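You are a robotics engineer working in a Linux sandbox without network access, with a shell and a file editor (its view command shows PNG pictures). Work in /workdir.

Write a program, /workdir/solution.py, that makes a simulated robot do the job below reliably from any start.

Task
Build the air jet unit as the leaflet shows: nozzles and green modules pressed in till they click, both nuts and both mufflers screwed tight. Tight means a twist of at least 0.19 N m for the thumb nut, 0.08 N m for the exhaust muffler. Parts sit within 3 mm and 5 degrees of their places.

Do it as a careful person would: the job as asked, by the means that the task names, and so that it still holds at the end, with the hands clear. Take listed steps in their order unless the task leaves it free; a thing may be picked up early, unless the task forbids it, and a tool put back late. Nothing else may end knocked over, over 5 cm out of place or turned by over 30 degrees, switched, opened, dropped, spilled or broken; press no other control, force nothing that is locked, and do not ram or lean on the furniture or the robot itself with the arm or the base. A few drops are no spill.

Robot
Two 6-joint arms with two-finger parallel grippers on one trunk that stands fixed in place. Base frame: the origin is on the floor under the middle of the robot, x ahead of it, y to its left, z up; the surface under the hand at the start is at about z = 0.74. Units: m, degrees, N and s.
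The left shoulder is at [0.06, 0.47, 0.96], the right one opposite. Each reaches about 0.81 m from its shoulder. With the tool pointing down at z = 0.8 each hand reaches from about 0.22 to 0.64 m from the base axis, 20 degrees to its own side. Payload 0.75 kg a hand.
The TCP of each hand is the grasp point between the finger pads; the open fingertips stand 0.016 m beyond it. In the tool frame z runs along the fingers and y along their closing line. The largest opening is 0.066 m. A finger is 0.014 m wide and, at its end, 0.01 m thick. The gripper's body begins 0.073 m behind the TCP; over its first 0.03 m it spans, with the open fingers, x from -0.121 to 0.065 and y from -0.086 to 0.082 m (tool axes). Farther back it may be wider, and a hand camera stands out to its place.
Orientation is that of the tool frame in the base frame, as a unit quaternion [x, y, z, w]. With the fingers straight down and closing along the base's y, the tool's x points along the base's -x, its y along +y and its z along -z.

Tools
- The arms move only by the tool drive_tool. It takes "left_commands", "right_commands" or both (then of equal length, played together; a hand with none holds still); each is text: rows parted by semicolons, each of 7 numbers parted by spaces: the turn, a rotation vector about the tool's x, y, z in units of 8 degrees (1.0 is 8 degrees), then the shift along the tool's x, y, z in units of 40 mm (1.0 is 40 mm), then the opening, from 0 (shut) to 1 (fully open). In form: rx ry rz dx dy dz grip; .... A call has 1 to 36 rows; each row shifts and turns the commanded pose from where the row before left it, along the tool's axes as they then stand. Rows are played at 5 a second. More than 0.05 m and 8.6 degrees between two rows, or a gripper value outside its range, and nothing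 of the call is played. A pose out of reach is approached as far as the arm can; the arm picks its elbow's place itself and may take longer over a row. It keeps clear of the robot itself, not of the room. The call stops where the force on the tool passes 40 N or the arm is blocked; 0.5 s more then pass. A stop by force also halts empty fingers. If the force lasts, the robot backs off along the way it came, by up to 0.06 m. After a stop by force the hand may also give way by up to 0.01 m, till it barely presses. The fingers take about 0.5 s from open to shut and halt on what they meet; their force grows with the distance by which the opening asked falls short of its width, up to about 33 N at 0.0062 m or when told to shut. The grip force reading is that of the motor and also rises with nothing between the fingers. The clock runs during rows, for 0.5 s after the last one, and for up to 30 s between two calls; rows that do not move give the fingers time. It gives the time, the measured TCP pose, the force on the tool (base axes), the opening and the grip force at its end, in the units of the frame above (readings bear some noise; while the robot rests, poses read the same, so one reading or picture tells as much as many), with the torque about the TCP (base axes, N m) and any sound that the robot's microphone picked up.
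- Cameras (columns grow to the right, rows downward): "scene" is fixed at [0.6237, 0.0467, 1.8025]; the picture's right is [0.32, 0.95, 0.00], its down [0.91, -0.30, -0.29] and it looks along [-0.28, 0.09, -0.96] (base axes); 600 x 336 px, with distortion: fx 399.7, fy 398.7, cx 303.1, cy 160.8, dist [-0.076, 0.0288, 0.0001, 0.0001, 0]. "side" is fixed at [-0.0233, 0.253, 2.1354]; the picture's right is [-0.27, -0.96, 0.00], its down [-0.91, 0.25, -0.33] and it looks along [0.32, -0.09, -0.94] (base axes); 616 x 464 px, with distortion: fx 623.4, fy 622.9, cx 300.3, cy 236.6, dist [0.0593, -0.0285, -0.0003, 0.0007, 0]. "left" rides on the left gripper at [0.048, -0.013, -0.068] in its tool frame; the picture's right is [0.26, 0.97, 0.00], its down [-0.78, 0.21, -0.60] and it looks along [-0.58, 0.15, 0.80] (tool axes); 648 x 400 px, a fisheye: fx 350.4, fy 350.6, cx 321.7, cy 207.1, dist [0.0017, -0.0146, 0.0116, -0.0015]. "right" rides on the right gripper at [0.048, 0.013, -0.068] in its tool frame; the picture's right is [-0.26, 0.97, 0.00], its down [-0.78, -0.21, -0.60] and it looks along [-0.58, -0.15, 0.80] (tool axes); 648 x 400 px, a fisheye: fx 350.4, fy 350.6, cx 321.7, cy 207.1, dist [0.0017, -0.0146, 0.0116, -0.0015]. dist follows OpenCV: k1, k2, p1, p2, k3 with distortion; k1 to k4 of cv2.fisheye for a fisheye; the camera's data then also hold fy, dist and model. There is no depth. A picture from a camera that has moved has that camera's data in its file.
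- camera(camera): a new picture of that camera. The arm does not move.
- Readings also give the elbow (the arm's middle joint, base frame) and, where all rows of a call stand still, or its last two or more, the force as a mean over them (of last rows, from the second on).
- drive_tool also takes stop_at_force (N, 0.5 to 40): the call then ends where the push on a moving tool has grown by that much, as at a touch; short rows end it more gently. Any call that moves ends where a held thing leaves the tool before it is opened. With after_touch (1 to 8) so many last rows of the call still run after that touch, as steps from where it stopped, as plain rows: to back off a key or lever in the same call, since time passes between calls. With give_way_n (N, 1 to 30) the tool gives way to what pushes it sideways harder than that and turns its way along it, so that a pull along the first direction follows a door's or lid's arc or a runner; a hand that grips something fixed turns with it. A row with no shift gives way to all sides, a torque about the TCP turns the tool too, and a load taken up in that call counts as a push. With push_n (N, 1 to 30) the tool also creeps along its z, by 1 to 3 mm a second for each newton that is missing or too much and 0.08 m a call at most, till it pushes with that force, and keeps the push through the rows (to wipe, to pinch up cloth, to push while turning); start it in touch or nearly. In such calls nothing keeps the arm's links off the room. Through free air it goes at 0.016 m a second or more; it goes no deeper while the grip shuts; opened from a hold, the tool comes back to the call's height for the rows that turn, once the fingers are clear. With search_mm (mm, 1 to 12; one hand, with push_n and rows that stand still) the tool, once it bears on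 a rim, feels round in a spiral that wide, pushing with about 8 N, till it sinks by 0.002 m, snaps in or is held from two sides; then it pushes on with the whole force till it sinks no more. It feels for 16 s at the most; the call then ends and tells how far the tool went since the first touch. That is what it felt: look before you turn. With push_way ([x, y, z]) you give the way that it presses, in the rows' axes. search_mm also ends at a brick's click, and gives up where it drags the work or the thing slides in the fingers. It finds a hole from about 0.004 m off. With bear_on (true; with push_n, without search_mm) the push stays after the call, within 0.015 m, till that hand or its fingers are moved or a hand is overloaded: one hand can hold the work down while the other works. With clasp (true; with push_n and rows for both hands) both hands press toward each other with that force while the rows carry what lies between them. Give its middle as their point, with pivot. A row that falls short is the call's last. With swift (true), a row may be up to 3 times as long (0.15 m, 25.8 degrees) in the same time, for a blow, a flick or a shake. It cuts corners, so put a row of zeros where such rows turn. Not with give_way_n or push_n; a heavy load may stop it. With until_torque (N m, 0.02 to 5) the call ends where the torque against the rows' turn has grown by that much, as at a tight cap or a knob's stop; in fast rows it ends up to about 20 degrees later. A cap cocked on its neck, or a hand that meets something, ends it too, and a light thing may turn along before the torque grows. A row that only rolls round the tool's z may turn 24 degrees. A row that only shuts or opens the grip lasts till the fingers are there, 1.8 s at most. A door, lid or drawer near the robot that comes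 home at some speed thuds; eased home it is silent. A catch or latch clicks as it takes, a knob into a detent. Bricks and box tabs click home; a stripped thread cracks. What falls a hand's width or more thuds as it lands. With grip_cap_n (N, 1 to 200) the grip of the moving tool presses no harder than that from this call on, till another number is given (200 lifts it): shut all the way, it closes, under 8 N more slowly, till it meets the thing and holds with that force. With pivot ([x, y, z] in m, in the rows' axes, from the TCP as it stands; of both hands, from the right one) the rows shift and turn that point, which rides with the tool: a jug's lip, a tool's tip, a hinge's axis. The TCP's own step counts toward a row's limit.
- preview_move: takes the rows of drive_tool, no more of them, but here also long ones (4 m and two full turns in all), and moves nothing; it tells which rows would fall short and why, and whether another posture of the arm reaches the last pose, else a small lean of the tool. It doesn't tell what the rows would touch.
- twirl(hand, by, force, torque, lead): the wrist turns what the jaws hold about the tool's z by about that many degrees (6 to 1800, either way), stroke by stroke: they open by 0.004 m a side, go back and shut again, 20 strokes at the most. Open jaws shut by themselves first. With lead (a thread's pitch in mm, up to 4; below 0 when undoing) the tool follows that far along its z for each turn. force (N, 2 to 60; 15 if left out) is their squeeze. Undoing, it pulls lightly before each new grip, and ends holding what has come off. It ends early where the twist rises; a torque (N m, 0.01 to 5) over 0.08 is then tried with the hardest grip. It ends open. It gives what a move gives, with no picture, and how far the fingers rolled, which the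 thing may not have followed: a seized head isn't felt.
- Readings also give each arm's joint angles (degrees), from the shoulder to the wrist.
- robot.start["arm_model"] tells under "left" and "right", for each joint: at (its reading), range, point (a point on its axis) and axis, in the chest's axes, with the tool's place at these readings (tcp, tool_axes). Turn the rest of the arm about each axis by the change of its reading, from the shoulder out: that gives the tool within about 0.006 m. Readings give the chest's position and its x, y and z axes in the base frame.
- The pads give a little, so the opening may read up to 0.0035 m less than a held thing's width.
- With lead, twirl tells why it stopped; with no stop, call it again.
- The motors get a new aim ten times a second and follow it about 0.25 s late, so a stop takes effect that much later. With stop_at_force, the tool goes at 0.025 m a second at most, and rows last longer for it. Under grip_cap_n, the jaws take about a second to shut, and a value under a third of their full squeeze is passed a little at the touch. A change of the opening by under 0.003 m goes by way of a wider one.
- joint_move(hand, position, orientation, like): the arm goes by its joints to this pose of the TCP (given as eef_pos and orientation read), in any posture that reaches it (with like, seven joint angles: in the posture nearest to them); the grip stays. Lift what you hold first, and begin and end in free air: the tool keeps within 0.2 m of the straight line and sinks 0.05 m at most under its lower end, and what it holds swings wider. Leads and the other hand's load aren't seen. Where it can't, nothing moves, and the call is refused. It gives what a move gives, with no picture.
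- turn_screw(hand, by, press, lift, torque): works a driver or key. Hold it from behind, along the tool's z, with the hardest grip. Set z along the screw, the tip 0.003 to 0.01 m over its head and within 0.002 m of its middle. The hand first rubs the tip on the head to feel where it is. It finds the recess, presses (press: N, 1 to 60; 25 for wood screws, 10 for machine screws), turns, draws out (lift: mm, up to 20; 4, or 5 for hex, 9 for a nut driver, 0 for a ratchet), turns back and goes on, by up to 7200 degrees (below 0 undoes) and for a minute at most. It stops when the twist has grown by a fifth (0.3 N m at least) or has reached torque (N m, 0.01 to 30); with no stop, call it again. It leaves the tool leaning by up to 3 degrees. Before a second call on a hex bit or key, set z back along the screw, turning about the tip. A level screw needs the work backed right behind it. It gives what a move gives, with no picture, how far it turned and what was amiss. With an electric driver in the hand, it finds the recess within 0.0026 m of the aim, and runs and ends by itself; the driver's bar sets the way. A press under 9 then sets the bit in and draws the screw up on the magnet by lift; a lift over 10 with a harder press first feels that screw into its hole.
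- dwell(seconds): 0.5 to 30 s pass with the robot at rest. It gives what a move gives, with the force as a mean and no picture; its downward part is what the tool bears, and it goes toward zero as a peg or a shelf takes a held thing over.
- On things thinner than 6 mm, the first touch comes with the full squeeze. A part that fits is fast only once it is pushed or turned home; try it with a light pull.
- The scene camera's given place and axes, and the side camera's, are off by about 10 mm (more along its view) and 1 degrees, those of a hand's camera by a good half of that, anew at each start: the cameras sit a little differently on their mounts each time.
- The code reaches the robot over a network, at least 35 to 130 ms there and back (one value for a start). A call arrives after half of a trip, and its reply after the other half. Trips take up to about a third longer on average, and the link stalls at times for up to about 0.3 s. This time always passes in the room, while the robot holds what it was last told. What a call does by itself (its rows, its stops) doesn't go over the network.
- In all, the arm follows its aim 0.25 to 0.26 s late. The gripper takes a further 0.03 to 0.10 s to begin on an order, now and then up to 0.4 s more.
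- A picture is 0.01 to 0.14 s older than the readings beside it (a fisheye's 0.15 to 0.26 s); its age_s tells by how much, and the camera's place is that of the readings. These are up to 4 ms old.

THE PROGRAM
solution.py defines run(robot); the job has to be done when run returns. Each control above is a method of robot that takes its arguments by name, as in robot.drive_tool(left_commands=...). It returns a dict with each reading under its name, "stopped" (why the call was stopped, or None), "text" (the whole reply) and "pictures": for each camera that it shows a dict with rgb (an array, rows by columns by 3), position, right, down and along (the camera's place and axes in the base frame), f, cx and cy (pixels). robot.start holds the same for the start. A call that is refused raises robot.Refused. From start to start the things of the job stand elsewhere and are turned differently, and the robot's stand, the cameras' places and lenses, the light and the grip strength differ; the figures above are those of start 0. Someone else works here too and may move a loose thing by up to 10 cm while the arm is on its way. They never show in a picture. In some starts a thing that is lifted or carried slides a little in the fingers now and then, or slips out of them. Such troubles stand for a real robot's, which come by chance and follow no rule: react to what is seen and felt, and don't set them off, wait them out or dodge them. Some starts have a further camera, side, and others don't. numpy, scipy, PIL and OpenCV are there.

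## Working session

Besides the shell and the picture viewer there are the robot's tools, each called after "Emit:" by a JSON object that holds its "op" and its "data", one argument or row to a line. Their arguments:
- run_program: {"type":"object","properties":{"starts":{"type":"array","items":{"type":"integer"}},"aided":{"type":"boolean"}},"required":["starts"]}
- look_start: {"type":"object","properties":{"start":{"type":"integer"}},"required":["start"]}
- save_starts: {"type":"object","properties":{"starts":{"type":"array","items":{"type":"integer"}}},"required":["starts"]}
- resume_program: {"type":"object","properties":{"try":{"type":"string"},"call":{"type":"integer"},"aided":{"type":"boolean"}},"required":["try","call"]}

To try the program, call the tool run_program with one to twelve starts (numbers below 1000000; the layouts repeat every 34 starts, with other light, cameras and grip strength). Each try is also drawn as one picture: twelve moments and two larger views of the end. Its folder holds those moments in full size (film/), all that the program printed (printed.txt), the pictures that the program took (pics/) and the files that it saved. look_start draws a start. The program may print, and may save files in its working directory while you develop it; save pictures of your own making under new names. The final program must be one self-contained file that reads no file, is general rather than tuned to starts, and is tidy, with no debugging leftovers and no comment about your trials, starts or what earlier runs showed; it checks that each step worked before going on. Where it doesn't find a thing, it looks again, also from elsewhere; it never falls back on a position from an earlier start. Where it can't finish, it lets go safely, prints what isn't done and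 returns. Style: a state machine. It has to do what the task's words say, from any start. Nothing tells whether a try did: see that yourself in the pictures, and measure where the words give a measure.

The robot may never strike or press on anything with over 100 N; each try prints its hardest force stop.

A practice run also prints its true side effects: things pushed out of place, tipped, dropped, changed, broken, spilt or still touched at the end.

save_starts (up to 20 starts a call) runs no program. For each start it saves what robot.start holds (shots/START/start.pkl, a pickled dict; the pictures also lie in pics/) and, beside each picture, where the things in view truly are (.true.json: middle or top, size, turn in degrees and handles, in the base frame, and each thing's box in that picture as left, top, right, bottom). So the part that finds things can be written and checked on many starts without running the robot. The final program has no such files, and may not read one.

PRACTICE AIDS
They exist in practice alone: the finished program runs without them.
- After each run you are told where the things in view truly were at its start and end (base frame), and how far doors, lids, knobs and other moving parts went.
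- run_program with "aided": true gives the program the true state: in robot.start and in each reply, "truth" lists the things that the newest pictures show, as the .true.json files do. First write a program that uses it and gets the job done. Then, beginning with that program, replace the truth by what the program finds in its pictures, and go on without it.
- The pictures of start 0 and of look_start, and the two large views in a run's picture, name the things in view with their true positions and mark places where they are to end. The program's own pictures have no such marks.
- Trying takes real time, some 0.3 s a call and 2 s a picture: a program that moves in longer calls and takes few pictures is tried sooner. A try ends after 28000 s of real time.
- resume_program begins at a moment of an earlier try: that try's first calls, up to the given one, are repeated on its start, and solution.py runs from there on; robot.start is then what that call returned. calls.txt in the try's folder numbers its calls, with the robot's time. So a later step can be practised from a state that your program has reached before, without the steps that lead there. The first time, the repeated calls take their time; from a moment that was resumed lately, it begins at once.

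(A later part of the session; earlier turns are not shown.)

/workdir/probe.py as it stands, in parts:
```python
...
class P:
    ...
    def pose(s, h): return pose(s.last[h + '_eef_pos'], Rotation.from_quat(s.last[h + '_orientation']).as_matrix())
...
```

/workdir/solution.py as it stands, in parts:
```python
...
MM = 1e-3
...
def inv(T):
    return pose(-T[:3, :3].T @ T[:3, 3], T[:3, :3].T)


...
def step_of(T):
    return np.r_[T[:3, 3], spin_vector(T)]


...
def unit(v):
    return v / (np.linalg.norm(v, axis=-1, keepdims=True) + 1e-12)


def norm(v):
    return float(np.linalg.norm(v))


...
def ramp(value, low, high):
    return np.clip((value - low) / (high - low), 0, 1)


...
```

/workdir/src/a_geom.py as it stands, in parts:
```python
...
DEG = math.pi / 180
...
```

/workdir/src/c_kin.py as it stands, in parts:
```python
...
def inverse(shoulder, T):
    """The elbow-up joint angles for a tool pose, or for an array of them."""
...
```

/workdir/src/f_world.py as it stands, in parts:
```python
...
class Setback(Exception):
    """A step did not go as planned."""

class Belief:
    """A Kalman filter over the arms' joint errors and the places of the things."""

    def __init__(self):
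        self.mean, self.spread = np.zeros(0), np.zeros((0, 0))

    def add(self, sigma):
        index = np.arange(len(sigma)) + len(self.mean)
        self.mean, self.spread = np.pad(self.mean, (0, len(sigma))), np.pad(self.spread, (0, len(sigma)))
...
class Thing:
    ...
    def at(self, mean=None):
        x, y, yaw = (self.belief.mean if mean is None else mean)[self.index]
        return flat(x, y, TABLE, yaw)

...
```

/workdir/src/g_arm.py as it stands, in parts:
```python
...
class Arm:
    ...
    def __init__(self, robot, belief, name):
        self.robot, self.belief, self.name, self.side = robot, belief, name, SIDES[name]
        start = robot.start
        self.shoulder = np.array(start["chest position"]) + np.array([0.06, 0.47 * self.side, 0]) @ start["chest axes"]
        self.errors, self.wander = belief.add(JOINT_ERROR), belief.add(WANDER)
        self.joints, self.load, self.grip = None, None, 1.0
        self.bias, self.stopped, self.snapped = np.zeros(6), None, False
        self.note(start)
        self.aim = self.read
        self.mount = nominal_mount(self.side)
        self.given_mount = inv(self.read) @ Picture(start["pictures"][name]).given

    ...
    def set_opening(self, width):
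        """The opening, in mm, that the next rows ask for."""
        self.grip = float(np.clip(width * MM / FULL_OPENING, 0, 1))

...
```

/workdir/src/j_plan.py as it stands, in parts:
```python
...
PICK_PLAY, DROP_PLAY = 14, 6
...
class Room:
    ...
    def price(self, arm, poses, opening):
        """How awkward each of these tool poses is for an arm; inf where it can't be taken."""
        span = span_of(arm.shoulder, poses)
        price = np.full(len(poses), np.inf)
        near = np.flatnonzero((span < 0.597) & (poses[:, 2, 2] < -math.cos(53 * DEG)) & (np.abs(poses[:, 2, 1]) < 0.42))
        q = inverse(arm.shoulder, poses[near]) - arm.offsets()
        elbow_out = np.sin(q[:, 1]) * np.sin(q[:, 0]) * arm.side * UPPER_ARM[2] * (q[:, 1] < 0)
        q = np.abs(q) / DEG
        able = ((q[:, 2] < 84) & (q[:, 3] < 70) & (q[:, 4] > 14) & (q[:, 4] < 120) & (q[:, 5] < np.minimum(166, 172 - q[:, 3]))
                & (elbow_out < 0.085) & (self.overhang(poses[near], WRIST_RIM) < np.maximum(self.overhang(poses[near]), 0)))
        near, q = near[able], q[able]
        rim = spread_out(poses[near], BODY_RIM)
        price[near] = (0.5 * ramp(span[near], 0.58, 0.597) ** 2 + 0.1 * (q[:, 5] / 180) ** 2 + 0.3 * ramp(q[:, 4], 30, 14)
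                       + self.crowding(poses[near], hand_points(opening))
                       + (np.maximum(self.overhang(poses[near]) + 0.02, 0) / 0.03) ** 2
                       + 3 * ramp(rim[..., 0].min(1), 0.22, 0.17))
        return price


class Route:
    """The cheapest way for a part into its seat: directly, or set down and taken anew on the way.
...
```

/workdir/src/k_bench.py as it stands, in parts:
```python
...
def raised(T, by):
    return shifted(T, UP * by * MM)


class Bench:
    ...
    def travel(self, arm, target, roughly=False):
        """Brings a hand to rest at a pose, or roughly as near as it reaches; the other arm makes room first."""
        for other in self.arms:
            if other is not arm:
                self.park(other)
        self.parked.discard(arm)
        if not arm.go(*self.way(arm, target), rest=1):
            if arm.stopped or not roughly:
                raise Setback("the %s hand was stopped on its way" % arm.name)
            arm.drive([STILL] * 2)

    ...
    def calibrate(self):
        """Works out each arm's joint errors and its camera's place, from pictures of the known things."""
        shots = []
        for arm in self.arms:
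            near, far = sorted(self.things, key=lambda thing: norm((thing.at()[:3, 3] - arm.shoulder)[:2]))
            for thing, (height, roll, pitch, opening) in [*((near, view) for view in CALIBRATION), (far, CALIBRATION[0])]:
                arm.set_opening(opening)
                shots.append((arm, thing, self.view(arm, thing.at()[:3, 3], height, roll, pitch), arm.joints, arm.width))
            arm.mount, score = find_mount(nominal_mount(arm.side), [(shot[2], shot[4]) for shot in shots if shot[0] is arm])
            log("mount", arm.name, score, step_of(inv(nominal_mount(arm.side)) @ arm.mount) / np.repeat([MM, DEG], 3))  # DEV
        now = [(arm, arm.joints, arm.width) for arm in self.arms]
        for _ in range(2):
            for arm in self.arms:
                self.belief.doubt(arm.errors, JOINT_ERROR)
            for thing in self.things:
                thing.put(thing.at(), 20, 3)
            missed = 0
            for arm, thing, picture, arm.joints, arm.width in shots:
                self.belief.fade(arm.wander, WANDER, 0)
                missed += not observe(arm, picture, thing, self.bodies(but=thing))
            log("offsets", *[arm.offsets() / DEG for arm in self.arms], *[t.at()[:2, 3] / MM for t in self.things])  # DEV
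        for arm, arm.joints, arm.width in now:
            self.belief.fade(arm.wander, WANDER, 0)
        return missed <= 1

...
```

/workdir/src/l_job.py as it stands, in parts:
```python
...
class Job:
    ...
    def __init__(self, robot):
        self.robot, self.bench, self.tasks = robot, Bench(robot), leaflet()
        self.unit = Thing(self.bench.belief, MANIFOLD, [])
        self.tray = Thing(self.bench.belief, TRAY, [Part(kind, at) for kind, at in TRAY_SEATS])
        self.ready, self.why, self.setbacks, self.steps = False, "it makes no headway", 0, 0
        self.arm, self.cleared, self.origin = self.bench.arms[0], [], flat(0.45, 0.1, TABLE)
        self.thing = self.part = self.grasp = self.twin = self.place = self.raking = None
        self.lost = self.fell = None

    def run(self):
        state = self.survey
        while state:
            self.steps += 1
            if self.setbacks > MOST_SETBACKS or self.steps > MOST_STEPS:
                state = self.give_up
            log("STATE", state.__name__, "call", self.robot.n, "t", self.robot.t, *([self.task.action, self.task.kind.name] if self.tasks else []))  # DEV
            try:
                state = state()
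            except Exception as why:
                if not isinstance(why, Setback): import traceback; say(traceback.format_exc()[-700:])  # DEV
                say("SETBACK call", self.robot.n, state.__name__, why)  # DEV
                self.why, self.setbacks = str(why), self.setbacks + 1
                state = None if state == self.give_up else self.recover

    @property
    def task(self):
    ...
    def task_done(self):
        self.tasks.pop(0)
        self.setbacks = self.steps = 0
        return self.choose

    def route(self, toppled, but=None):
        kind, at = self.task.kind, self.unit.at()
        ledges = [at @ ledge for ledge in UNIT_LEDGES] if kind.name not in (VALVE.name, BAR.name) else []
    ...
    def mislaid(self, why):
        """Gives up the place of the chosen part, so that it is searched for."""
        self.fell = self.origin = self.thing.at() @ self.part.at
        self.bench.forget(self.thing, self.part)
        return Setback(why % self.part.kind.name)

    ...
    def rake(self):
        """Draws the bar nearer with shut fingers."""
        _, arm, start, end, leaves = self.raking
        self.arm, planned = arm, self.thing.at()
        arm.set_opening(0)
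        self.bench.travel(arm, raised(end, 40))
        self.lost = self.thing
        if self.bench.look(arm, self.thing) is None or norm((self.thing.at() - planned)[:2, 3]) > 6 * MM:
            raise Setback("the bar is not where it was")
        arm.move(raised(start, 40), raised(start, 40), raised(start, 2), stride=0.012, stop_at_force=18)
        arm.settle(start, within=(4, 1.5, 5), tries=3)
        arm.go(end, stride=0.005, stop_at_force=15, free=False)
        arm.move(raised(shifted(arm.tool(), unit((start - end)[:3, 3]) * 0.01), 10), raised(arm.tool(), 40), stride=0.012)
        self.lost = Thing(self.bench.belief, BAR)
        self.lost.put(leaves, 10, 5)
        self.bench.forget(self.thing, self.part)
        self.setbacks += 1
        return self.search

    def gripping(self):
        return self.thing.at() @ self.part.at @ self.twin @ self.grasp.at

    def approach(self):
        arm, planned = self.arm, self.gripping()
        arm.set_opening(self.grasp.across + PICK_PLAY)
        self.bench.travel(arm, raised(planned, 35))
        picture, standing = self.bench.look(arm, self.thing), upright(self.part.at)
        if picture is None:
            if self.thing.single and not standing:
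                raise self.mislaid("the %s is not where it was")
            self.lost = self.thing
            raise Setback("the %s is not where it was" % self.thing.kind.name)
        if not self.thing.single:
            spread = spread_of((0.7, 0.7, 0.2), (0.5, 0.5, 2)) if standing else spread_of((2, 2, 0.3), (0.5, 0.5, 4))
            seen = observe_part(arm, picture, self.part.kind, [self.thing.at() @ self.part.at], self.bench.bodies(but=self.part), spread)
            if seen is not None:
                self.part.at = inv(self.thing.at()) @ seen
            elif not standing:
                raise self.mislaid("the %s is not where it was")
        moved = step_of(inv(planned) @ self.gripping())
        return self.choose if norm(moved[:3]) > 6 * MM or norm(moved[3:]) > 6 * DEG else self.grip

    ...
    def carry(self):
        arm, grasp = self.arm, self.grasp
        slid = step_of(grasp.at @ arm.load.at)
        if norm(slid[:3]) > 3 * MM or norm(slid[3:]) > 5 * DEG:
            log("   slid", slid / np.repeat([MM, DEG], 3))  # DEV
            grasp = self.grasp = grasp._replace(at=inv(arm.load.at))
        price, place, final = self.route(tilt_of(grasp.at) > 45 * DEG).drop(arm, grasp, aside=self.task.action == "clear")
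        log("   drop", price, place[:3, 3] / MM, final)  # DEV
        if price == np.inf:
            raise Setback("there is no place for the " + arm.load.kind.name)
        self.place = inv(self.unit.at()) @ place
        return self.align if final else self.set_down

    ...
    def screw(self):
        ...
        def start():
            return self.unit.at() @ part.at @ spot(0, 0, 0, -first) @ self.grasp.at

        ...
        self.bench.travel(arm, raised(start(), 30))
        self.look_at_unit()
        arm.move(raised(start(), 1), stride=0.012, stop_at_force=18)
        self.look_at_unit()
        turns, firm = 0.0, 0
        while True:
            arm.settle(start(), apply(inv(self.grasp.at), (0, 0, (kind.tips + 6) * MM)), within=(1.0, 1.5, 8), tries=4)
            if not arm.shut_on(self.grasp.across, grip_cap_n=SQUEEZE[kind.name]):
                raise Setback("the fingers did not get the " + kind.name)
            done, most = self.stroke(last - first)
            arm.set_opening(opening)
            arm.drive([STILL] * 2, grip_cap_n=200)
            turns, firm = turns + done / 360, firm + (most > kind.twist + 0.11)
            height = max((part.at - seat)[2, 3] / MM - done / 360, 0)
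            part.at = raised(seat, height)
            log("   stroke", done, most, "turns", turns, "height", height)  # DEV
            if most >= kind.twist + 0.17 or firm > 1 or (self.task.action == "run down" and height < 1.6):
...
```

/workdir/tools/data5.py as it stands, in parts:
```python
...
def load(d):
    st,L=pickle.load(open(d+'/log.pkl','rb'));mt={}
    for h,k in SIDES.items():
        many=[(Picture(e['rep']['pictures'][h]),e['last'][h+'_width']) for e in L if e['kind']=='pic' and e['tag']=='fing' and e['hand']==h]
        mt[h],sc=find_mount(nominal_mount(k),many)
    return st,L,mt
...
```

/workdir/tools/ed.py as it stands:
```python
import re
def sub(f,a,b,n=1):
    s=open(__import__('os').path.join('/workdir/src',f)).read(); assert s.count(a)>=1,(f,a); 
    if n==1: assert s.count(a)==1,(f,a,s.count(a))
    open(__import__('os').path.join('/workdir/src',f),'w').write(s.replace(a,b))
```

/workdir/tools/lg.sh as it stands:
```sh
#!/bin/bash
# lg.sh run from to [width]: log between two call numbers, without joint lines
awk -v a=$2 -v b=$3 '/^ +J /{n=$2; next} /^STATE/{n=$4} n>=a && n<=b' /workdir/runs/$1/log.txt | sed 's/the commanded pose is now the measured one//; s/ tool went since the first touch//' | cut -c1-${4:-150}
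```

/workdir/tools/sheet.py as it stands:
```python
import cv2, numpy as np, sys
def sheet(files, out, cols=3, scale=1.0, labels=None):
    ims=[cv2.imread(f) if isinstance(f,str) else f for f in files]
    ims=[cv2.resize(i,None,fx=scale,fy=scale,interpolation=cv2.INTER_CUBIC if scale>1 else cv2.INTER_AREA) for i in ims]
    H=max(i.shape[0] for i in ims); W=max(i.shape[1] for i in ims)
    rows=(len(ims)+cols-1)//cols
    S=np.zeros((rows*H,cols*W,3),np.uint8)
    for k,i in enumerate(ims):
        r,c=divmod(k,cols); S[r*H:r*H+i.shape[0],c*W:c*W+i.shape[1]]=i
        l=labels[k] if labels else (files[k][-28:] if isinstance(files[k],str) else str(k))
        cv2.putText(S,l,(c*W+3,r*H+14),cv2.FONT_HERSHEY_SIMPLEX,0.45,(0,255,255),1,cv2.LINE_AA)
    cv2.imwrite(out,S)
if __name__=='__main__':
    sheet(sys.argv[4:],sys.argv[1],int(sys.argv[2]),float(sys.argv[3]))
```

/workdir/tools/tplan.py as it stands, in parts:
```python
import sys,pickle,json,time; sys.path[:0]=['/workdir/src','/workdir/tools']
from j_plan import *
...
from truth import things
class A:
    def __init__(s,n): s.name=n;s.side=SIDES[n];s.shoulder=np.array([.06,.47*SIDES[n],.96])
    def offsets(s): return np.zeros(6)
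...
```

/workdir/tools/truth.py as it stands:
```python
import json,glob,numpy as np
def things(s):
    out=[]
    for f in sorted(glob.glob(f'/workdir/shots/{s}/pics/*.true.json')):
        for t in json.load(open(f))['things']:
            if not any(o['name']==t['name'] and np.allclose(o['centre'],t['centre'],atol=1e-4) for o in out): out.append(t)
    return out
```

```bash
cd /workdir; tools/lg.sh 021_start30 239 268 220 | grep -v fallen | head -50; echo; tools/lg.sh 021_start24 525 560 220 | grep -v "   fallen" | head -50
```

```text
SETBACK call 239 carry the nut has left the fingers
STATE recover call 239 t 445.8 fit nut
STATE retrieve call 241 t 449.2 fit nut
   pic 50 call 243 left
   pic 51 call 246 left
   pic 52 call 251 right
   pic 53 call 254 right
STATE choose call 254 t 478.1 fit nut
   pick 6.21 right tilt 130.0 across 26 [582.66 -21.97 756.95]
STATE approach call 254 t 478.1 fit nut
   pic 54 call 257 right
   obs nut 0.86 83 [-0.83 -0.11 -1.46] [-0.09  0.11 -0.09]
STATE grip call 257 t 491.4 fit nut
   STOP right [2.  0.9 1.1] right hand out of reach, approached as far as the arm can: row 4 (row 4: joint 2 at its end (1 is at the shoulder); short by 0.013 m and 0.0 degrees)
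SETBACK call 260 grip the right hand was stopped on its way
STATE recover call 260 t 495.5 fit nut
STATE choose call 261 t 498.2 fit nut
   pick 6.19 right tilt 130.0 across 26 [582.45 -21.95 756.95]
STATE approach call 261 t 498.2 fit nut
   pic 55 call 263 right
   obs nut 0.82 84 [ 0.   -0.05 -0.54] [-0.04  0.01 -0.11]
STATE grip call 263 t 504.9 fit nut
   STOP right [1.1 0.4 2.1] right hand out of reach, approached as far as the arm can: row 3 (row 3: joint 2 at its end (1 is at the shoulder); short by 0.007 m and 0.0 degrees)
SETBACK call 265 grip the right hand was stopped on its way
STATE recover call 265 t 507.5 fit nut
STATE choose call 266 t 510.3 fit nut
   pick 6.19 right tilt 130.0 across 26 [582.51 -21.88 756.95]
STATE approach call 266 t 510.3 fit nut
   pic 56 call 268 right
   obs nut 0.77 81 [-0.58 -0.25 -1.27] [-0.08  0.1  -0.21]
STATE grip call 268 t 516.7 fit nut

SETBACK call 525 carry the muffler has left the fingers
STATE recover call 525 t 1053.2 fit muffler
STATE retrieve call 527 t 1055.7 fit muffler
   pic 109 call 532 left
   obs manifold 1.0 52 [0.69 0.95 0.19] [ 0.01 -0.02  0.29]
   pic 110 call 535 left
   obs manifold 0.94 376 [-0.14 -1.08  0.63] [-0.24  0.01 -0.01]
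found fallen muffler [384.19  17.01 748.97] 90.0
STATE choose call 535 t 1070.0 fit muffler
   pick 4.81 right tilt 50.0 across 17 [407.32  -1.32 758.06]
STATE approach call 535 t 1070.0 fit muffler
   pic 111 call 540 right
   obs muffler 0.84 41 [1.55 0.79 0.28] [ 0.05 -0.07 -0.2 ]
STATE grip call 540 t 1091.3 fit muffler
   STOP right [0.2 0.2 1.2] right hand out of reach, approached as far as the arm can: row 4 (row 4: joint 2 at its end (1 is at the shoulder); short by 0.01 m and 0.0 degrees)
SETBACK call 543 grip the right hand was stopped on its way
STATE recover call 543 t 1095.0 fit muffler
STATE choose call 544 t 1097.8 fit muffler
   pick 4.86 right tilt 50.0 across 17 [408.25  -0.65 758.06]
STATE approach call 544 t 1097.8 fit muffler
   pic 112 call 546 right
   obs muffler 0.98 48 [0.27 0.04 0.18] [ 0.02 -0.02 -0.36]
STATE grip call 546 t 1105.9 fit muffler
   STOP right [1.  1.  1.4] right hand out of reach, approached as far as the arm can: row 4 (row 4: joint 2 at its end (1 is at the shoulder); short by 0.01 m and 0.0 degrees)
SETBACK call 548 grip the right hand was stopped on its way
STATE recover call 548 t 1108.7 fit muffler
STATE choose call 549 t 1111.7 fit muffler
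   pick 4.81 right tilt 50.0 across 17 [408.24  -0.77 758.06]
STATE approach call 549 t 1111.7 fit muffler
   pic 113 call 551 right
   obs muffler 0.96 48 [ 0.4  -0.11 -0.22] [-0.01 -0.01 -0.21]
STATE grip call 551 t 1119.9 fit muffler
   STOP right [2.  1.9 0. ] right hand out of reach, approached as far as the arm can: row 4 (row 4: joint 2 at its end (1 is at the shoulder); short by 0.007 m and 1.0 degrees)
SETBACK call 553 grip the right hand was stopped on its way
STATE recover call 553 t 1122.8 fit muffler
STATE choose call 554 t 1125.8 fit muffler
   pick 4.79 right tilt 50.0 across 17 [408.33  -0.82 758.06]
STATE approach call 554 t 1125.8 fit muffler
   pic 114 call 556 right
   obs muffler 0.91 42 [-0.2   0.18  0.13] [ 0.01 -0.   -0.06]
STATE grip call 556 t 1133.8 fit muffler
   STOP right [0.5 1.5 0.4] right hand out of reach, approached as far as the arm can: row 1 (row 1: joint 2 at its end (1 is at the shoulder); short by 0.003 m and 1.0 degrees)
   shut 15.6 27.3 [-4.3 -3.6  1.3]
STATE lift call 560 t 1138.6 fit muffler
```

```bash
cd /workdir; for s in 24 25 26 27 28 30; do echo == $s; grep -E "found fallen|pick|TRIAL|drop |SETBACK" runs/021_start$s/log.txt | awk '/SETBACK.*carry/{f=1} f; /TRIAL/{f=0}' | grep -v "SETBACK.*carry" | sed 's/  */ /g' | cut -c1-80 | awk '/pick/{printf "P%s/%s/%s ", $2,substr($3,1,1),$5; next} /drop/{printf "d%s ", $2; next} /found/{printf "%s | ", $0; next} /SETBACK/{printf "SB "; next} {print $1,$2}'; done
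```

```text
== 24
found fallen nozzle [379.15 -90.5 760.96] 90.01 | P3.33/r/90.0 d3.23 P2.25/r/50.0 d1.72 P0.0/l/0.0 d0.0 TRIAL nozzle lift 78 found90@tray put90 put0 | found fallen nozzle [398.21 -74.17 753.9 ] 0.0 | P1.01/r/0.0 d1.0 P0.0/l/0.0 d0.0 TRIAL nozzle far 57 found0@tray put0 | found fallen nut [425.06 262.94 756.05] 180.0 | P4.73/l/130.0 d3.86 P2.3/l/50.0 SB found fallen nut [522.4 394.94 752.75] 90.0 | P1.63/r/30.0 d1.35 P0.1/l/0.0 SB P0.25/l/6.0 d0.22 TRIAL nut lift 102 found180@nut put90 found90@nut put0 | found fallen module [345.18 -5.2 749.55] 90.0 | P6.66/r/110.0 d5.14 P4.01/l/40.0 d3.28 P1.83/l/0.0 d1.83 TRIAL module far 80 found90@modu put90 put0 | found fallen module [ 237.93 -227.49 776.05] 180.0 | P2.94/r/0.0 d2.92 P1.92/l/0.0 d1.92 TRIAL module lift 62 found180@modu put0 | found fallen muffler [384.19 17.01 748.97] 90.0 | P4.81/r/50.0 SB P4.86/r/50.0 SB P4.81/r/50.0 SB P4.79/r/50.0 d3.84 P2.1/l/0.0 d2.1 TRIAL muffler far 75 found90@muff put0 | == 25
found fallen nozzle [449.82 1.33 747.06] 90.0 | P2.27/l/50.0 d1.7 P0.0/l/0.0 d0.0 TRIAL nozzle far 55 found90@nozz put0 | found fallen nozzle [498.6 -90.84 760.96] 90.0 | P3.36/r/90.0 d3.19 P2.17/r/50.0 d1.72 P0.01/l/0.0 d0.0 TRIAL nozzle lift 69 found90@tray put90 put0 | found fallen nut [364.5 -29.93 740.05] 0.01 | P0.15/l/0.0 d0.1 TRIAL nut far 45 found0@nut | found fallen module [440.62 -76.54 746.55] 0.0 | P1.02/r/0.0 d1.01 P0.11/l/0.0 d0.01 TRIAL module lift 54 found0@tray put0 | found fallen module [428.85 -39.63 740. ] 0.0 | P0.62/l/12.0 d0.49 TRIAL module far 39 found0@modu | found fallen muffler [546.72 -58.12 746.52] 0.0 | P1.18/r/18.0 d1.09 P0.0/l/0.0 d0.0 TRIAL muffler lift 56 found0@tray put0 | == 26
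found fallen nozzle [459.07 -29.92 747.06] 90.0 | P3.56/r/110.0 d3.33 P2.22/r/50.0 d1.73 P0.0/l/0.0 d0.0 TRIAL nozzle far 76 found90@nozz put90 put0 | found fallen nozzle [ 414.25 -127.29 760.96] 90.0 | P4.84/r/110.0 d3.32 P2.19/r/50.0 d1.74 P0.01/l/0.0 d0.01 TRIAL nozzle lift 80 found90@tray put90 put0 | found fallen nut [569.45 75.64 752.75] 90.0 | P4.22/l/110.0 d3.69 P2.51/l/50.0 d2.05 P0.23/l/6.0 d0.22 TRIAL nut far 79 found90@nut put90 put0 | found fallen module [396.31 -46.18 767.55] 90.0 | P2.7/r/50.0 d1.95 P0.11/l/0.0 d0.01 TRIAL module lift 54 found90@tray put0 | found fallen module [369.64 -3. 740. ] 0.0 | P0.13/l/0.0 d0.01 TRIAL module far 35 found0@modu | found fallen muffler [ 435.95 -142.42 762.87] 90.0 | P2.18/r/50.0 d1.73 P0.0/l/0.0 d0.0 TRIAL muffler lift 54 found90@tray put0 | == 27
found fallen nozzle [522.05 60.68 760.96] 90.0 | P1.31/l/18.0 d1.09 TRIAL nozzle far 37 found90@tray | found fallen nozzle [492.66 -45.01 746.64] 20.91 | P2.07/r/6.0 d1.14 P0.13/l/6.0 d0.12 TRIAL nozzle lift 57 found21@tray put0 | found fallen nut [427.15 107.45 762.05] 0.0 | P1.35/l/18.0 d1.19 TRIAL nut far 35 found0@nut | found fallen module [438.99 46.1 746.15] 0.0 | P0.01/l/0.0 d0.0 TRIAL module lift 33 found0@tray | found fallen module [485.66 5.95 763.45] 90.0 | P3.7/r/110.0 d3.32 P2.17/r/50.0 d1.72 P0.01/l/0.0 d0.0 TRIAL module far 79 found90@tray put90 put0 | SETBACK call 506 retrieve the muffler was not found | P1.61/r/12.0 d1.56 P0.52/l/12.0 d0.48 TRIAL muffler
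== 28
found fallen nozzle [504.23 -46.97 743.19] 0.0 | P1.18/r/12.0 d1.04 P0.0/l/0.0 d0.0 TRIAL nozzle lift 53 found0@tray put0 | found fallen nozzle [424.05 20.71 747.06] 90.0 | P1.04/r/6.0 d1.01 P0.0/l/0.0 d0.01 TRIAL nozzle far 61 found90@nozz put0 | found fallen nut [624.52 84.43 745.02] 44.14 | P1.28/r/0.0 d1.1 P0.1/l/0.0 d0.1 TRIAL nut lift 55 found44@nut put0 | found fallen module [428.7 -14.39 740. ] 0.0 | P0.3/l/6.0 d0.13 TRIAL module far 36 found0@modu | found fallen module [457.02 -99.63 744.69] 0.0 | P1.02/r/0.0 d1.01 P0.01/l/0.0 d0.0 TRIAL module lift 53 found0@tray put0 | found fallen muffler [457.72 26.7 748.97] 90.0 | P1.02/r/6.0 d1.01 P0.0/l/0.0 d0.0 TRIAL muffler far 66 found90@muff put0 | == 30
found fallen nozzle [307.88 -50.85 747.8 ] 30.04 | P1.18/r/6.0 d0.89 TRIAL nozzle lift 41 found30@tray | found fallen nozzle [316.92 -53.92 760.96] 90.0 | P3.61/r/90.0 d3.18 P2.18/r/50.0 d1.73 P0.0/l/0.0 d0.01 TRIAL nozzle far 81 found90@tray put90 put0 | found fallen nut [583.37 -15.88 756.05] 179.99 | P6.21/r/130.0 SB P6.19/r/130.0 SB P6.19/r/130.0 SB P6.17/r/130.0 SB P6.15/r/130.0 SB P6.14/r/130.0 SB P6.15/r/130.0 SB P6.14/r/130.0 SB P2.72/l/0.0 found fallen module [355.34 124.23 775.6 ] 90.0 | P3.26/r/30.0 d1.38 P0.12/l/0.0 d0.01 TRIAL module far 58 found0@tray put0 | found fallen module [ 268.04 -152.63 745.02] 0.0 | P2.91/r/0.0 d1.13 P0.12/l/0.0 d0.1 TRIAL module lift 49 found0@tray put0 | found fallen muffler [371.17 -66.23 762.87] 90.0 | P3.21/r/90.0 d3.21 P2.2/r/50.0 d1.73 P0.02/l/0.0 d0.01 TRIAL muffler far 79 found90@tray put90 put0 | 
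```

```bash
cd /workdir; grep -E "^ +J (257|258|259|260|264|265) " runs/021_start30/log.txt; grep -E "^ +J (541|542|543|557|558|559) " runs/021_start24/log.txt; python3 - <<'EOF'
import pickle
s=pickle.load(open('/workdir/shots/0/start.pkl','rb'))
for h in ('left','right'):
    m=s['arm_model'][h]
    print(h, [(j.get('at'), j.get('range')) for j in (m['joints'] if 'joints' in m else m) ] )
import sys; sys.path.insert(0,'/workdir/src')
from g_arm import *
sh=np.array([0.06,0.47,0.96]); T=pose(s['left_eef_pos'],Rotation.from_quat(s['left_orientation']).as_matrix())
print(inverse(sh,T)/DEG, s['left_joint angles'])
EOF
```

```text
      J 258 r 2 [ 29.46  68.73 -50.63  55.05  51.46 -81.26] [ 0.2  -1.13  0.19  0.6  -0.11 -0.4 ] 39.8
      J 259 r 4 [ 29.31  70.62 -50.56  56.88  50.12 -84.01] [-0.27  1.79 -2.94  0.02  0.25  0.52] 39.8
      J 260 r 0 [ 29.29  70.77 -50.49  56.94  50.24 -84.09] [ 0.05 -1.59 -0.56  0.23 -0.1   0.07] 39.8
      J 264 r 4 [ 29.28  70.75 -52.35  55.46  51.08 -81.88] [ 0.04  1.18 -0.6   1.55 -1.06 -1.74] 39.8
      J 265 r 0 [ 29.31  70.6  -51.95  55.65  50.82 -82.11] [ 0.   -1.71 -0.41  0.19  0.09  0.06] 39.8
      J 541 r 2 [  40.98   69.5   -56.13   39.55   86.14 -108.84] [ 0.22 -0.47 -0.59  0.39  0.08  0.4 ] 31.1
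      J 542 r 4 [  41.04   70.91  -56.45   39.71   84.32 -110.38] [-0.15  1.71 -2.98  0.37  0.43  0.04] 31.1
      J 543 r 0 [  41.03   70.82  -56.3    39.7    84.1  -110.37] [ 0.01 -1.26 -1.06  0.16  0.41  0.15] 31.1
      J 557 r 4 [  40.95   70.8   -54.34   39.8    82.62 -111.29] [-0.06  0.88 -3.01  0.44  1.04  0.79] 31.1
      J 558 r 2 [  40.97   70.97  -54.65   39.72   82.8  -111.15] [-0.08  1.57 -3.79  0.71  1.66  1.68] 31.1
      J 559 r 0 [  40.92   70.96  -54.55   39.88   82.89 -111.23] [ 0.05 -0.89 -1.4   0.15  0.42  0.6 ] 31.1Traceback (most recent call last):
  File "<stdin>", line 5, in <module>
AttributeError: 'str' object has no attribute 'get'
```

```bash
cd /workdir; python3 - <<'EOF'
import pickle
s=pickle.load(open('/workdir/shots/0/start.pkl','rb'))
m=s['arm_model']['left']
print({k:(v if not isinstance(v,dict) else (v.get('at'),v.get('range'))) for k,v in m.items()})
import sys; sys.path.insert(0,'/workdir/src')
from g_arm import *
sh=np.array([0.06,0.47,0.96]); T=pose(s['left_eef_pos'],Rotation.from_quat(s['left_orientation']).as_matrix())
print(inverse(sh,T)/DEG, s['left_joint angles'])
EOF
cat runs/02[01]_*/log.txt | awk '/^ +J /{gsub(/[][]/," "); for(i=5;i<=10;i++){if($i>mx[i])mx[i]=$i; if($i<mn[i])mn[i]=$i}} END{for(i=5;i<=10;i++)print mn[i],mx[i]}'; grep -h STOP runs/02[01]_*/log.txt | grep -v "sank\|felt\|since the first" | sed 's/\[[^]]*\]//' | sed 's/[0-9.]\+/N/g' | cut -c1-170 | sort | uniq -c | sort -rn | head -20
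```

```text
{'at': [40.77, 9.09, 0.0, 89.89, 0.0, 82.22, 40.53], 'range': [[-175.0, 175.0], [-104.0, 70.0], [0.0, 0.0], [2.0, 178.0], [-175.0, 175.0], [-105.0, 126.0], [-175.0, 175.0]], 'point': [[0.06, 0.47, -0.048], [0.06, 0.47, 0.0], [0.06, 0.47, 0.0], [0.1404, 0.4007, 0.2868], [0.29, 0.2717, 0.2556], [0.3648, 0.2072, 0.24], [0.3632, 0.2086, 0.1353]], 'axis': [[0.0, 0.0, -1.0], [0.653, 0.7573, 0.0], [0.0, 0.0, 0.0], [0.653, 0.7573, 0.0], [-0.7481, 0.645, 0.1561], [0.653, 0.7574, 0.0], [0.0159, -0.0137, 0.9998]], 'slides': [False, False, False, False, False, False, False], 'tcp': [0.3617, 0.2099, 0.0403], 'tool_axes': [[-0.9999, 0.0032, 0.0152], [0.0035, 0.9999, 0.0136], [-0.0151, 0.0137, -0.9998]]}
[-40.78300988   9.15193936  -0.18439715   0.01110233  82.25048493 -40.55544107] [40.8, 9.1, 0.0, 89.9, 0.0, 82.2, 40.5]
-90.03 90.44
-16.46 70.97
-65.59 53.66
-69.93 62.8
 118.13
-159.55 166.65
     12    STOP right  right hand out of reach, approached as far as the arm can: row N (row N: joint N at its end (N is at the shoulder); short by N m and N degrees)
      1    STOP left  stopped in row N (left hand): the held thing left the tool; the commanded pose is now the measured one
```

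```bash
cd /workdir; tools/lg.sh 021_start27 387 506 140 | grep -v "   fallen" | grep -v "obs " | tr '\n' ';' | cut -c1-1200; echo; tools/lg.sh 021_start27 387 506 140 | grep "   fallen" | sort -k2 -rn | head -5; ls runs/021_start27 | head -3
```

```text
SETBACK call 387 carry the muffler has left the fingers;STATE recover call 387 t 787.9 fit muffler;STATE retrieve call 389 t 791.1 fit muffler;   pic 84 call 391 left;   pic 85 call 394 left;   pic 86 call 397 left;   pic 87 call 400 left;   pic 88 call 407 right;   pic 89 call 410 right;   pic 90 call 413 right;   pic 91 call 416 right;   pic 92 call 419 right;   pic 93 call 422 right;   pic 94 call 427 left;   pic 95 call 430 left;   pic 96 call 435 right;   pic 97 call 438 right;   pic 98 call 443 left;   pic 99 call 446 left;   pic 100 call 451 right;   pic 101 call 456 left;   pic 102 call 459 left;   pic 103 call 462 left;   pic 104 call 467 right;   pic 105 call 472 left;   pic 106 call 474 left;   pic 107 call 477 left;   pic 108 call 480 left;   pic 109 call 483 left;   pic 110 call 486 left;   pic 111 call 488 left;   pic 112 call 491 left;   pic 113 call 494 left;   pic 114 call 497 left;   pic 115 call 500 left;   pic 116 call 503 left;   pic 117 call 506 left;SETBACK call 506 retrieve the muffler was not found;STATE recover call 506 t 1122.2 fit muffler;

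   fallen 3.51 1.0 13 0.0 0 0.93 [849.08 134.86 745.02] 45.16
   fallen 3.25 1.0 14 0.94 15 0.93 [615.81 264.3  797.37] 134.22
   fallen 2.93 0.92 12 0.85 11 0.83 [588.22  73.01 769.71] 132.69
   fallen 2.83 1.0 8 0.0 0 0.0 [854.58 379.72 741.91] 62.97
   fallen 2.81 0.76 25 0.84 26 0.79 [504.49  69.04 750.4 ] 92.69
bench.pkl
calls.txt
end.png
```

```bash
cd /workdir; python3 tools/sheet.py /tmp/s.png 2 1.2 runs/021_start27/o084_p.jpg runs/021_start27/o085_p.jpg runs/021_start27/o086_p.jpg runs/021_start27/end.png;  tools/lg.sh 021_start27 387 401 140 | grep -E "fallen|pic|obs" | head -44
```

```text
   pic 84 call 391 left
   obs manifold 0.97 410 [-0.19  0.62  0.03] [ 0.15 -0.03  0.34]
   obs tray 0.69 166 [0.24 0.16 0.62] [-0.13 -0.02  0.05]
   pic 85 call 394 left
   obs manifold 0.91 463 [ 0.04 -0.59  0.28] [-0.18 -0.    0.02]
   obs tray 0.51 80 [0.49 0.26 0.3 ] [-0.05 -0.02  0.12]
   fallen 0.06 0.2 3 0.0 0 0.21 [545.42  20.65 751.31] 14.25
   fallen 0.95 0.55 12 0.48 11 0.52 [607.32  59.92 750.68] 92.58
   fallen 0.86 0.53 10 0.61 11 0.39 [607.96  54.97 750.3 ] 88.36
   fallen 0.72 0.5 9 0.5 11 0.45 [594.96  63.81 771.62] 132.36
   fallen 0.61 0.45 10 0.39 7 0.37 [614.79  56.35 741.25] 4.5
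   fallen 0.58 0.45 9 0.57 12 0.57 [606.42  57.52 750.95] 92.46
   fallen 0.54 0.4 12 0.39 12 0.42 [614.6   68.08 748.58] 83.51
   fallen 0.48 0.4 10 0.28 8 0.29 [611.43  61.37 746.53] 52.48
   fallen 0.41 0.38 8 0.4 8 0.42 [614.77  51.16 749.36] 91.17
   fallen 0.32 0.35 8 0.26 6 0.46 [606.85  56.17 743.81] 45.3
   fallen 0.3 0.35 6 0.31 5 0.29 [610.76  53.11 749.68] 89.12
   fallen 0.86 0.58 7 0.54 7 0.3 [316.59 -57.92 773.79] 133.31
   fallen 0.59 0.43 10 0.42 10 0.48 [311.2  -64.78 770.76] 123.37
   fallen 0.48 0.42 8 0.28 5 0.33 [306.74 -71.   746.74] 46.01
   fallen 0.39 0.38 8 0.32 6 0.45 [301.54 -75.68 747.8 ] 103.48
   fallen 0.39 0.38 8 0.24 7 0.31 [305.16 -81.77 747.86] 96.26
   fallen 0.38 0.38 8 0.32 7 0.37 [310.15 -74.4  746.19] 50.05
   fallen 0.37 0.36 8 0.5 9 0.53 [310.84 -63.45 773.64] 135.13
   fallen 0.33 0.38 6 0.25 6 0.21 [309.44 -84.11 750.92] 89.95
   fallen 0.31 0.38 5 0.3 3 0.27 [304.03 -67.91 751.9 ] 90.28
   fallen 0.31 0.38 5 0.38 5 0.56 [313.78 -59.33 775.79] 136.5
   fallen 0.92 0.56 10 0.69 11 0.61 [309.21 -79.42 767.06] 122.21
   fallen 0.9 0.56 9 0.62 10 0.67 [311.18 -84.22 769.1 ] 120.54
   fallen 0.65 0.5 7 0.55 6 0.43 [309.81 -80.55 772.02] 133.21
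   fallen 0.43 0.45 5 0.45 5 0.42 [318.16 -78.18 772.82] 135.2
   fallen 0.43 0.43 6 0.4 6 0.46 [304.82 -99.18 743.6 ] 0.91
   fallen 0.33 0.38 5 0.33 4 0.29 [305.23 -93.06 745.36] 46.45
   fallen 0.33 0.38 6 0.38 5 0.46 [309.25 -90.56 751.39] 87.0
   fallen 0.3 0.4 4 0.5 5 0.33 [316.48 -89.16 774.5 ] 137.38
   fallen 0.28 0.35 6 0.29 5 0.25 [309.05 -93.64 744.44] 45.1
   fallen 0.25 0.36 4 0.5 4 0.5 [319.76 -82.95 773.79] 133.72
   fallen 2.81 0.76 25 0.84 26 0.79 [504.49  69.04 750.4 ] 92.69
   fallen 2.61 0.74 26 0.82 27 0.81 [504.78  69.04 749.98] 91.88
   fallen 2.11 0.71 25 0.87 26 0.86 [504.19  69.21 750.52] 93.9
   fallen 1.44 0.57 20 0.62 23 0.58 [510.26  67.37 768.52] 129.36
   fallen 1.43 0.57 20 0.48 12 0.5 [507.07  70.79 744.05] 40.98
   fallen 1.27 0.54 21 0.55 22 0.57 [504.05  77.35 768.72] 119.67
   fallen 1.17 0.55 16 0.57 16 0.77 [518.34  71.57 747.07] 78.05
```

View /tmp/s.png

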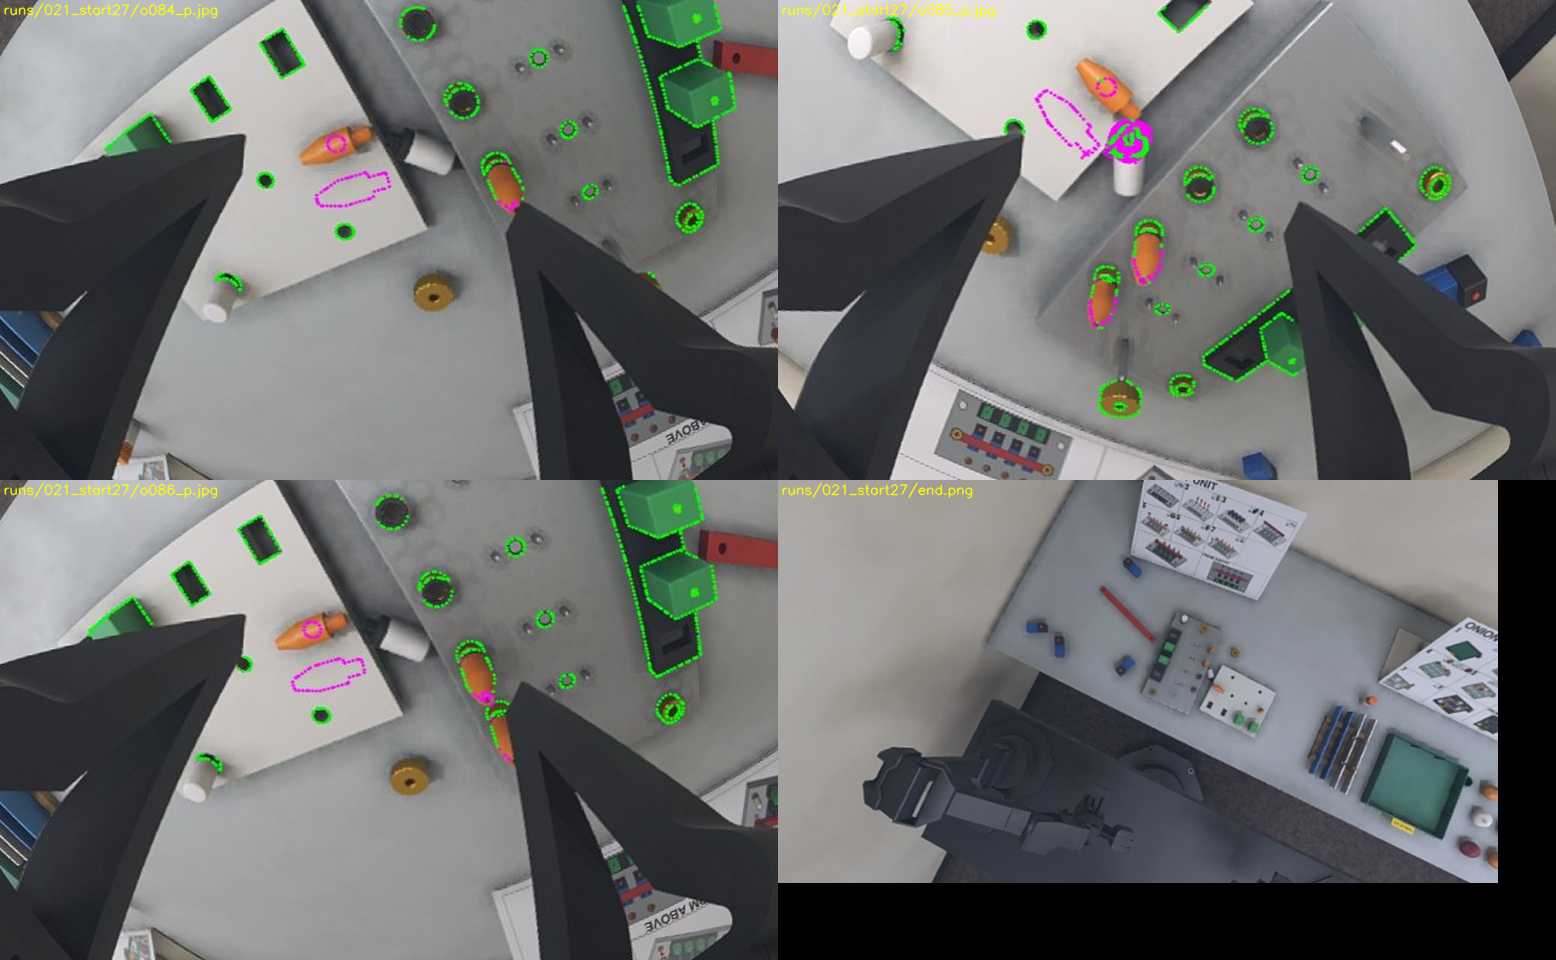

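```bash
cd /workdir; cat > /tmp/e2.py <<'EOF'
import sys; sys.path.insert(0,'/workdir/tools')
from ed import sub
sub('j_plan.py','''        able = ((q[:, 2] < 84) & (q[:, 3] < 70) & (q[:, 4] > 14) & (q[:, 4] < 120) & (q[:, 5] < np.minimum(166, 172 - q[:, 3]))
''','''        able = ((q[:, 1:5] < (67, 84, 70, 120)).all(1) & (q[:, 4] > 14) & (q[:, 5] < np.minimum(166, 172 - q[:, 3]))
''')
sub('j_plan.py','''                       + 3 * ramp(rim[..., 0].min(1), 0.22, 0.17))
        return price
''','''                       + 3 * ramp(rim[..., 0].min(1), 0.22, 0.17))
        for failed in arm.failed_at:
            price += 2.0 * (np.abs(poses - failed)[:, :3].max(1) < (0.3, 0.3, 0.07, 0.015)).all(1)
        return price
''')
sub('g_arm.py','''        self.bias, self.stopped, self.snapped = np.zeros(6), None, False
''','''        self.bias, self.stopped, self.snapped, self.failed_at = np.zeros(6), None, False, []
''')
sub('f_world.py','''class Belief:''','''class Hindered(Setback):
    """A hand could not do its work in the pose that was planned for it."""


class Belief:''')
sub('g_arm.py','raise Setback("the %s hand was stopped on its way"','raise Hindered("the %s hand was stopped on its way"')
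sub('k_bench.py','raise Setback("the %s hand was stopped on its way"','raise Hindered("the %s hand was stopped on its way"')
sub('l_job.py','''                self.why, self.setbacks = str(why), self.setbacks + 1
''','''                self.why, self.setbacks = str(why), self.setbacks + 1
                if isinstance(why, Hindered):
                    self.arm.failed_at.append(self.planned)
''')
sub('l_job.py','''        self.lost = self.fell = None
''','''        self.lost, self.fell, self.planned = None, None, np.eye(4)
''')
sub('l_job.py','''        self.setbacks = self.steps = 0
        return self.choose
''','''        self.setbacks = self.steps = 0
        for arm in self.bench.arms:
            arm.failed_at.clear()
        return self.choose
''')
sub('l_job.py','''        return Setback(why % self.part.kind.name)''','''        return Hindered(why % self.part.kind.name)''')
sub('l_job.py','''        arm, planned = self.arm, self.gripping()
        arm.set_opening(self.grasp.across + PICK_PLAY)
        self.bench.travel(arm, raised(planned, 35))''','''        arm, self.planned = self.arm, self.gripping()
        arm.set_opening(self.grasp.across + PICK_PLAY)
        self.bench.travel(arm, raised(self.planned, 35))''')
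sub('l_job.py','moved = step_of(inv(planned) @ self.gripping())','moved = step_of(inv(self.planned) @ self.gripping())')
sub('l_job.py','''        self.place = inv(self.unit.at()) @ place
''','''        self.place, self.planned = inv(self.unit.at()) @ place, place @ grasp.at
''')
sub('l_job.py','''        self.arm, planned = arm, self.thing.at()
''','''        self.arm, self.planned, lay = arm, start, self.thing.at()
''')
sub('l_job.py','norm((self.thing.at() - planned)[:2, 3]) > 6 * MM','norm((self.thing.at() - lay)[:2, 3]) > 6 * MM')
sub('l_job.py','''        arm.set_opening(opening)
        self.bench.travel(arm, raised(start(), 30))''','''        self.planned = start()
        arm.set_opening(opening)
        self.bench.travel(arm, raised(start(), 30))''')
sub('l_job.py','raise Setback("the fingers did not get the " + kind.name)','raise Hindered("the fingers did not get the " + kind.name)')
EOF
python3 /tmp/e2.py; python3 build.py; cp solution.py /tmp/sol_022.py; python3 tools/tplan.py 11 15 27 29 2>&1 | tail -12 | cut -c1-220
```

```text
2292 lines
  File "/workdir/src/j_plan.py", line 155, in __init__
    self.direct = {arm: np.array([self.seating(arm, grasp).min() for grasp in self.grasps]) for arm in arms}
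                                  ~~~~~~~~~~~~^^^^^^^^^^^^
  File "/workdir/src/j_plan.py", line 168, in seating
    return (self.prices(arm, let_go_at[None], grasp, DROP_PLAY)[0] + 2 * grasp.price
            ~~~~~~~~~~~^^^^^^^^^^^^^^^^^^^^^^^^^^^^^^^^^^^^^^^^
  File "/workdir/src/j_plan.py", line 161, in prices
    price = self.room.price(arm, poses, min(grasp.across + play, FULL_OPENING / MM))
  File "/workdir/src/j_plan.py", line 134, in price
    for failed in arm.failed_at:
                  ^^^^^^^^^^^^^
AttributeError: 'A' object has no attribute 'failed_at'
```

```bash
cd /workdir; grep -n "class A" -A6 tools/tplan.py | head -12; sed -i 's/^class A:/class A:\n    failed_at = []/' tools/tplan.py; python3 tools/tplan.py 11 15 27 29 2>&1 | tail -12 | cut -c1-220
```

```text
5:class A:
6-    def __init__(s,n): s.name=n;s.side=SIDES[n];s.shoulder=np.array([.06,.47*SIDES[n],.96])
7-    def offsets(s): return np.zeros(6)
8-arms=[A('left'),A('right')]
9-def layout(s):
10-    T=things(s);g=lambda n:[flat(*t['centre'][:2],TABLE,t['yaw']*DEG) for t in T if t['name']==n]
11-    M=g('valve manifold')[0]@spot(0,-2.5,0);nz=g('air nozzle');tray=flat(*np.mean([a[:3,3] for a in nz],0),yaw_of(nz[0])+math.pi)
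11 no0.1L0 no0.5L6 no1.3L24_L0 no1.3R24^L0 va0.4L0 va0.4L0 va0.4L0 va3.6L36_L0 ba(3.2 rake 1.8 l30 100)L6 nu2.8R24_L18_L0 nu2.8R24_L18 mo0.4L0 mo0.6L0 mo1.3L18_L0 mo2.2L30_L12 mu0.5L12 mu2.4R18_L18 22s
15 no1.0R6_L0 no1.0R0_L0 no1.0R6_L0 no1.1R0_L6 va1.0L6 va1.5L0 va5.9L30*_L0 vainf ba0.1L0 nu0.2L6 nu1.5R18_L6 mo1.0R0_L0 mo1.4R0_L0 mo1.4R0_L0 mo1.5R0_L0 mu1.0R0_L0 mu1.0R0_L0 35s
27 no0.6L12 no1.0L12 no1.1R12_L0 no1.0R0_L0 va0.9L6 va4.3L0 va1.4L0 va6.7L24*_L0 ba0.1L0 nu1.3L18 nuinf mo0.1L0 mo0.5L6 mo1.1R0_L0 mo1.1R0_L0 mu1.6L18 mu1.1R12_L0 29s
29 no1.1R12_L0 no1.0R6_L0 no1.0R6_L0 no1.2R0_L6 va0.4L0 va1.5L0 va1.4L0 va5.9L30*_L0 ba0.7L12 nu0.1L0 nuinf mo1.0R6_L0 mo1.4R0_L0 mo1.4R0_L0 mo1.4R0_L0 mu1.1R12_L0 mu1.0R0_L0 31s
```

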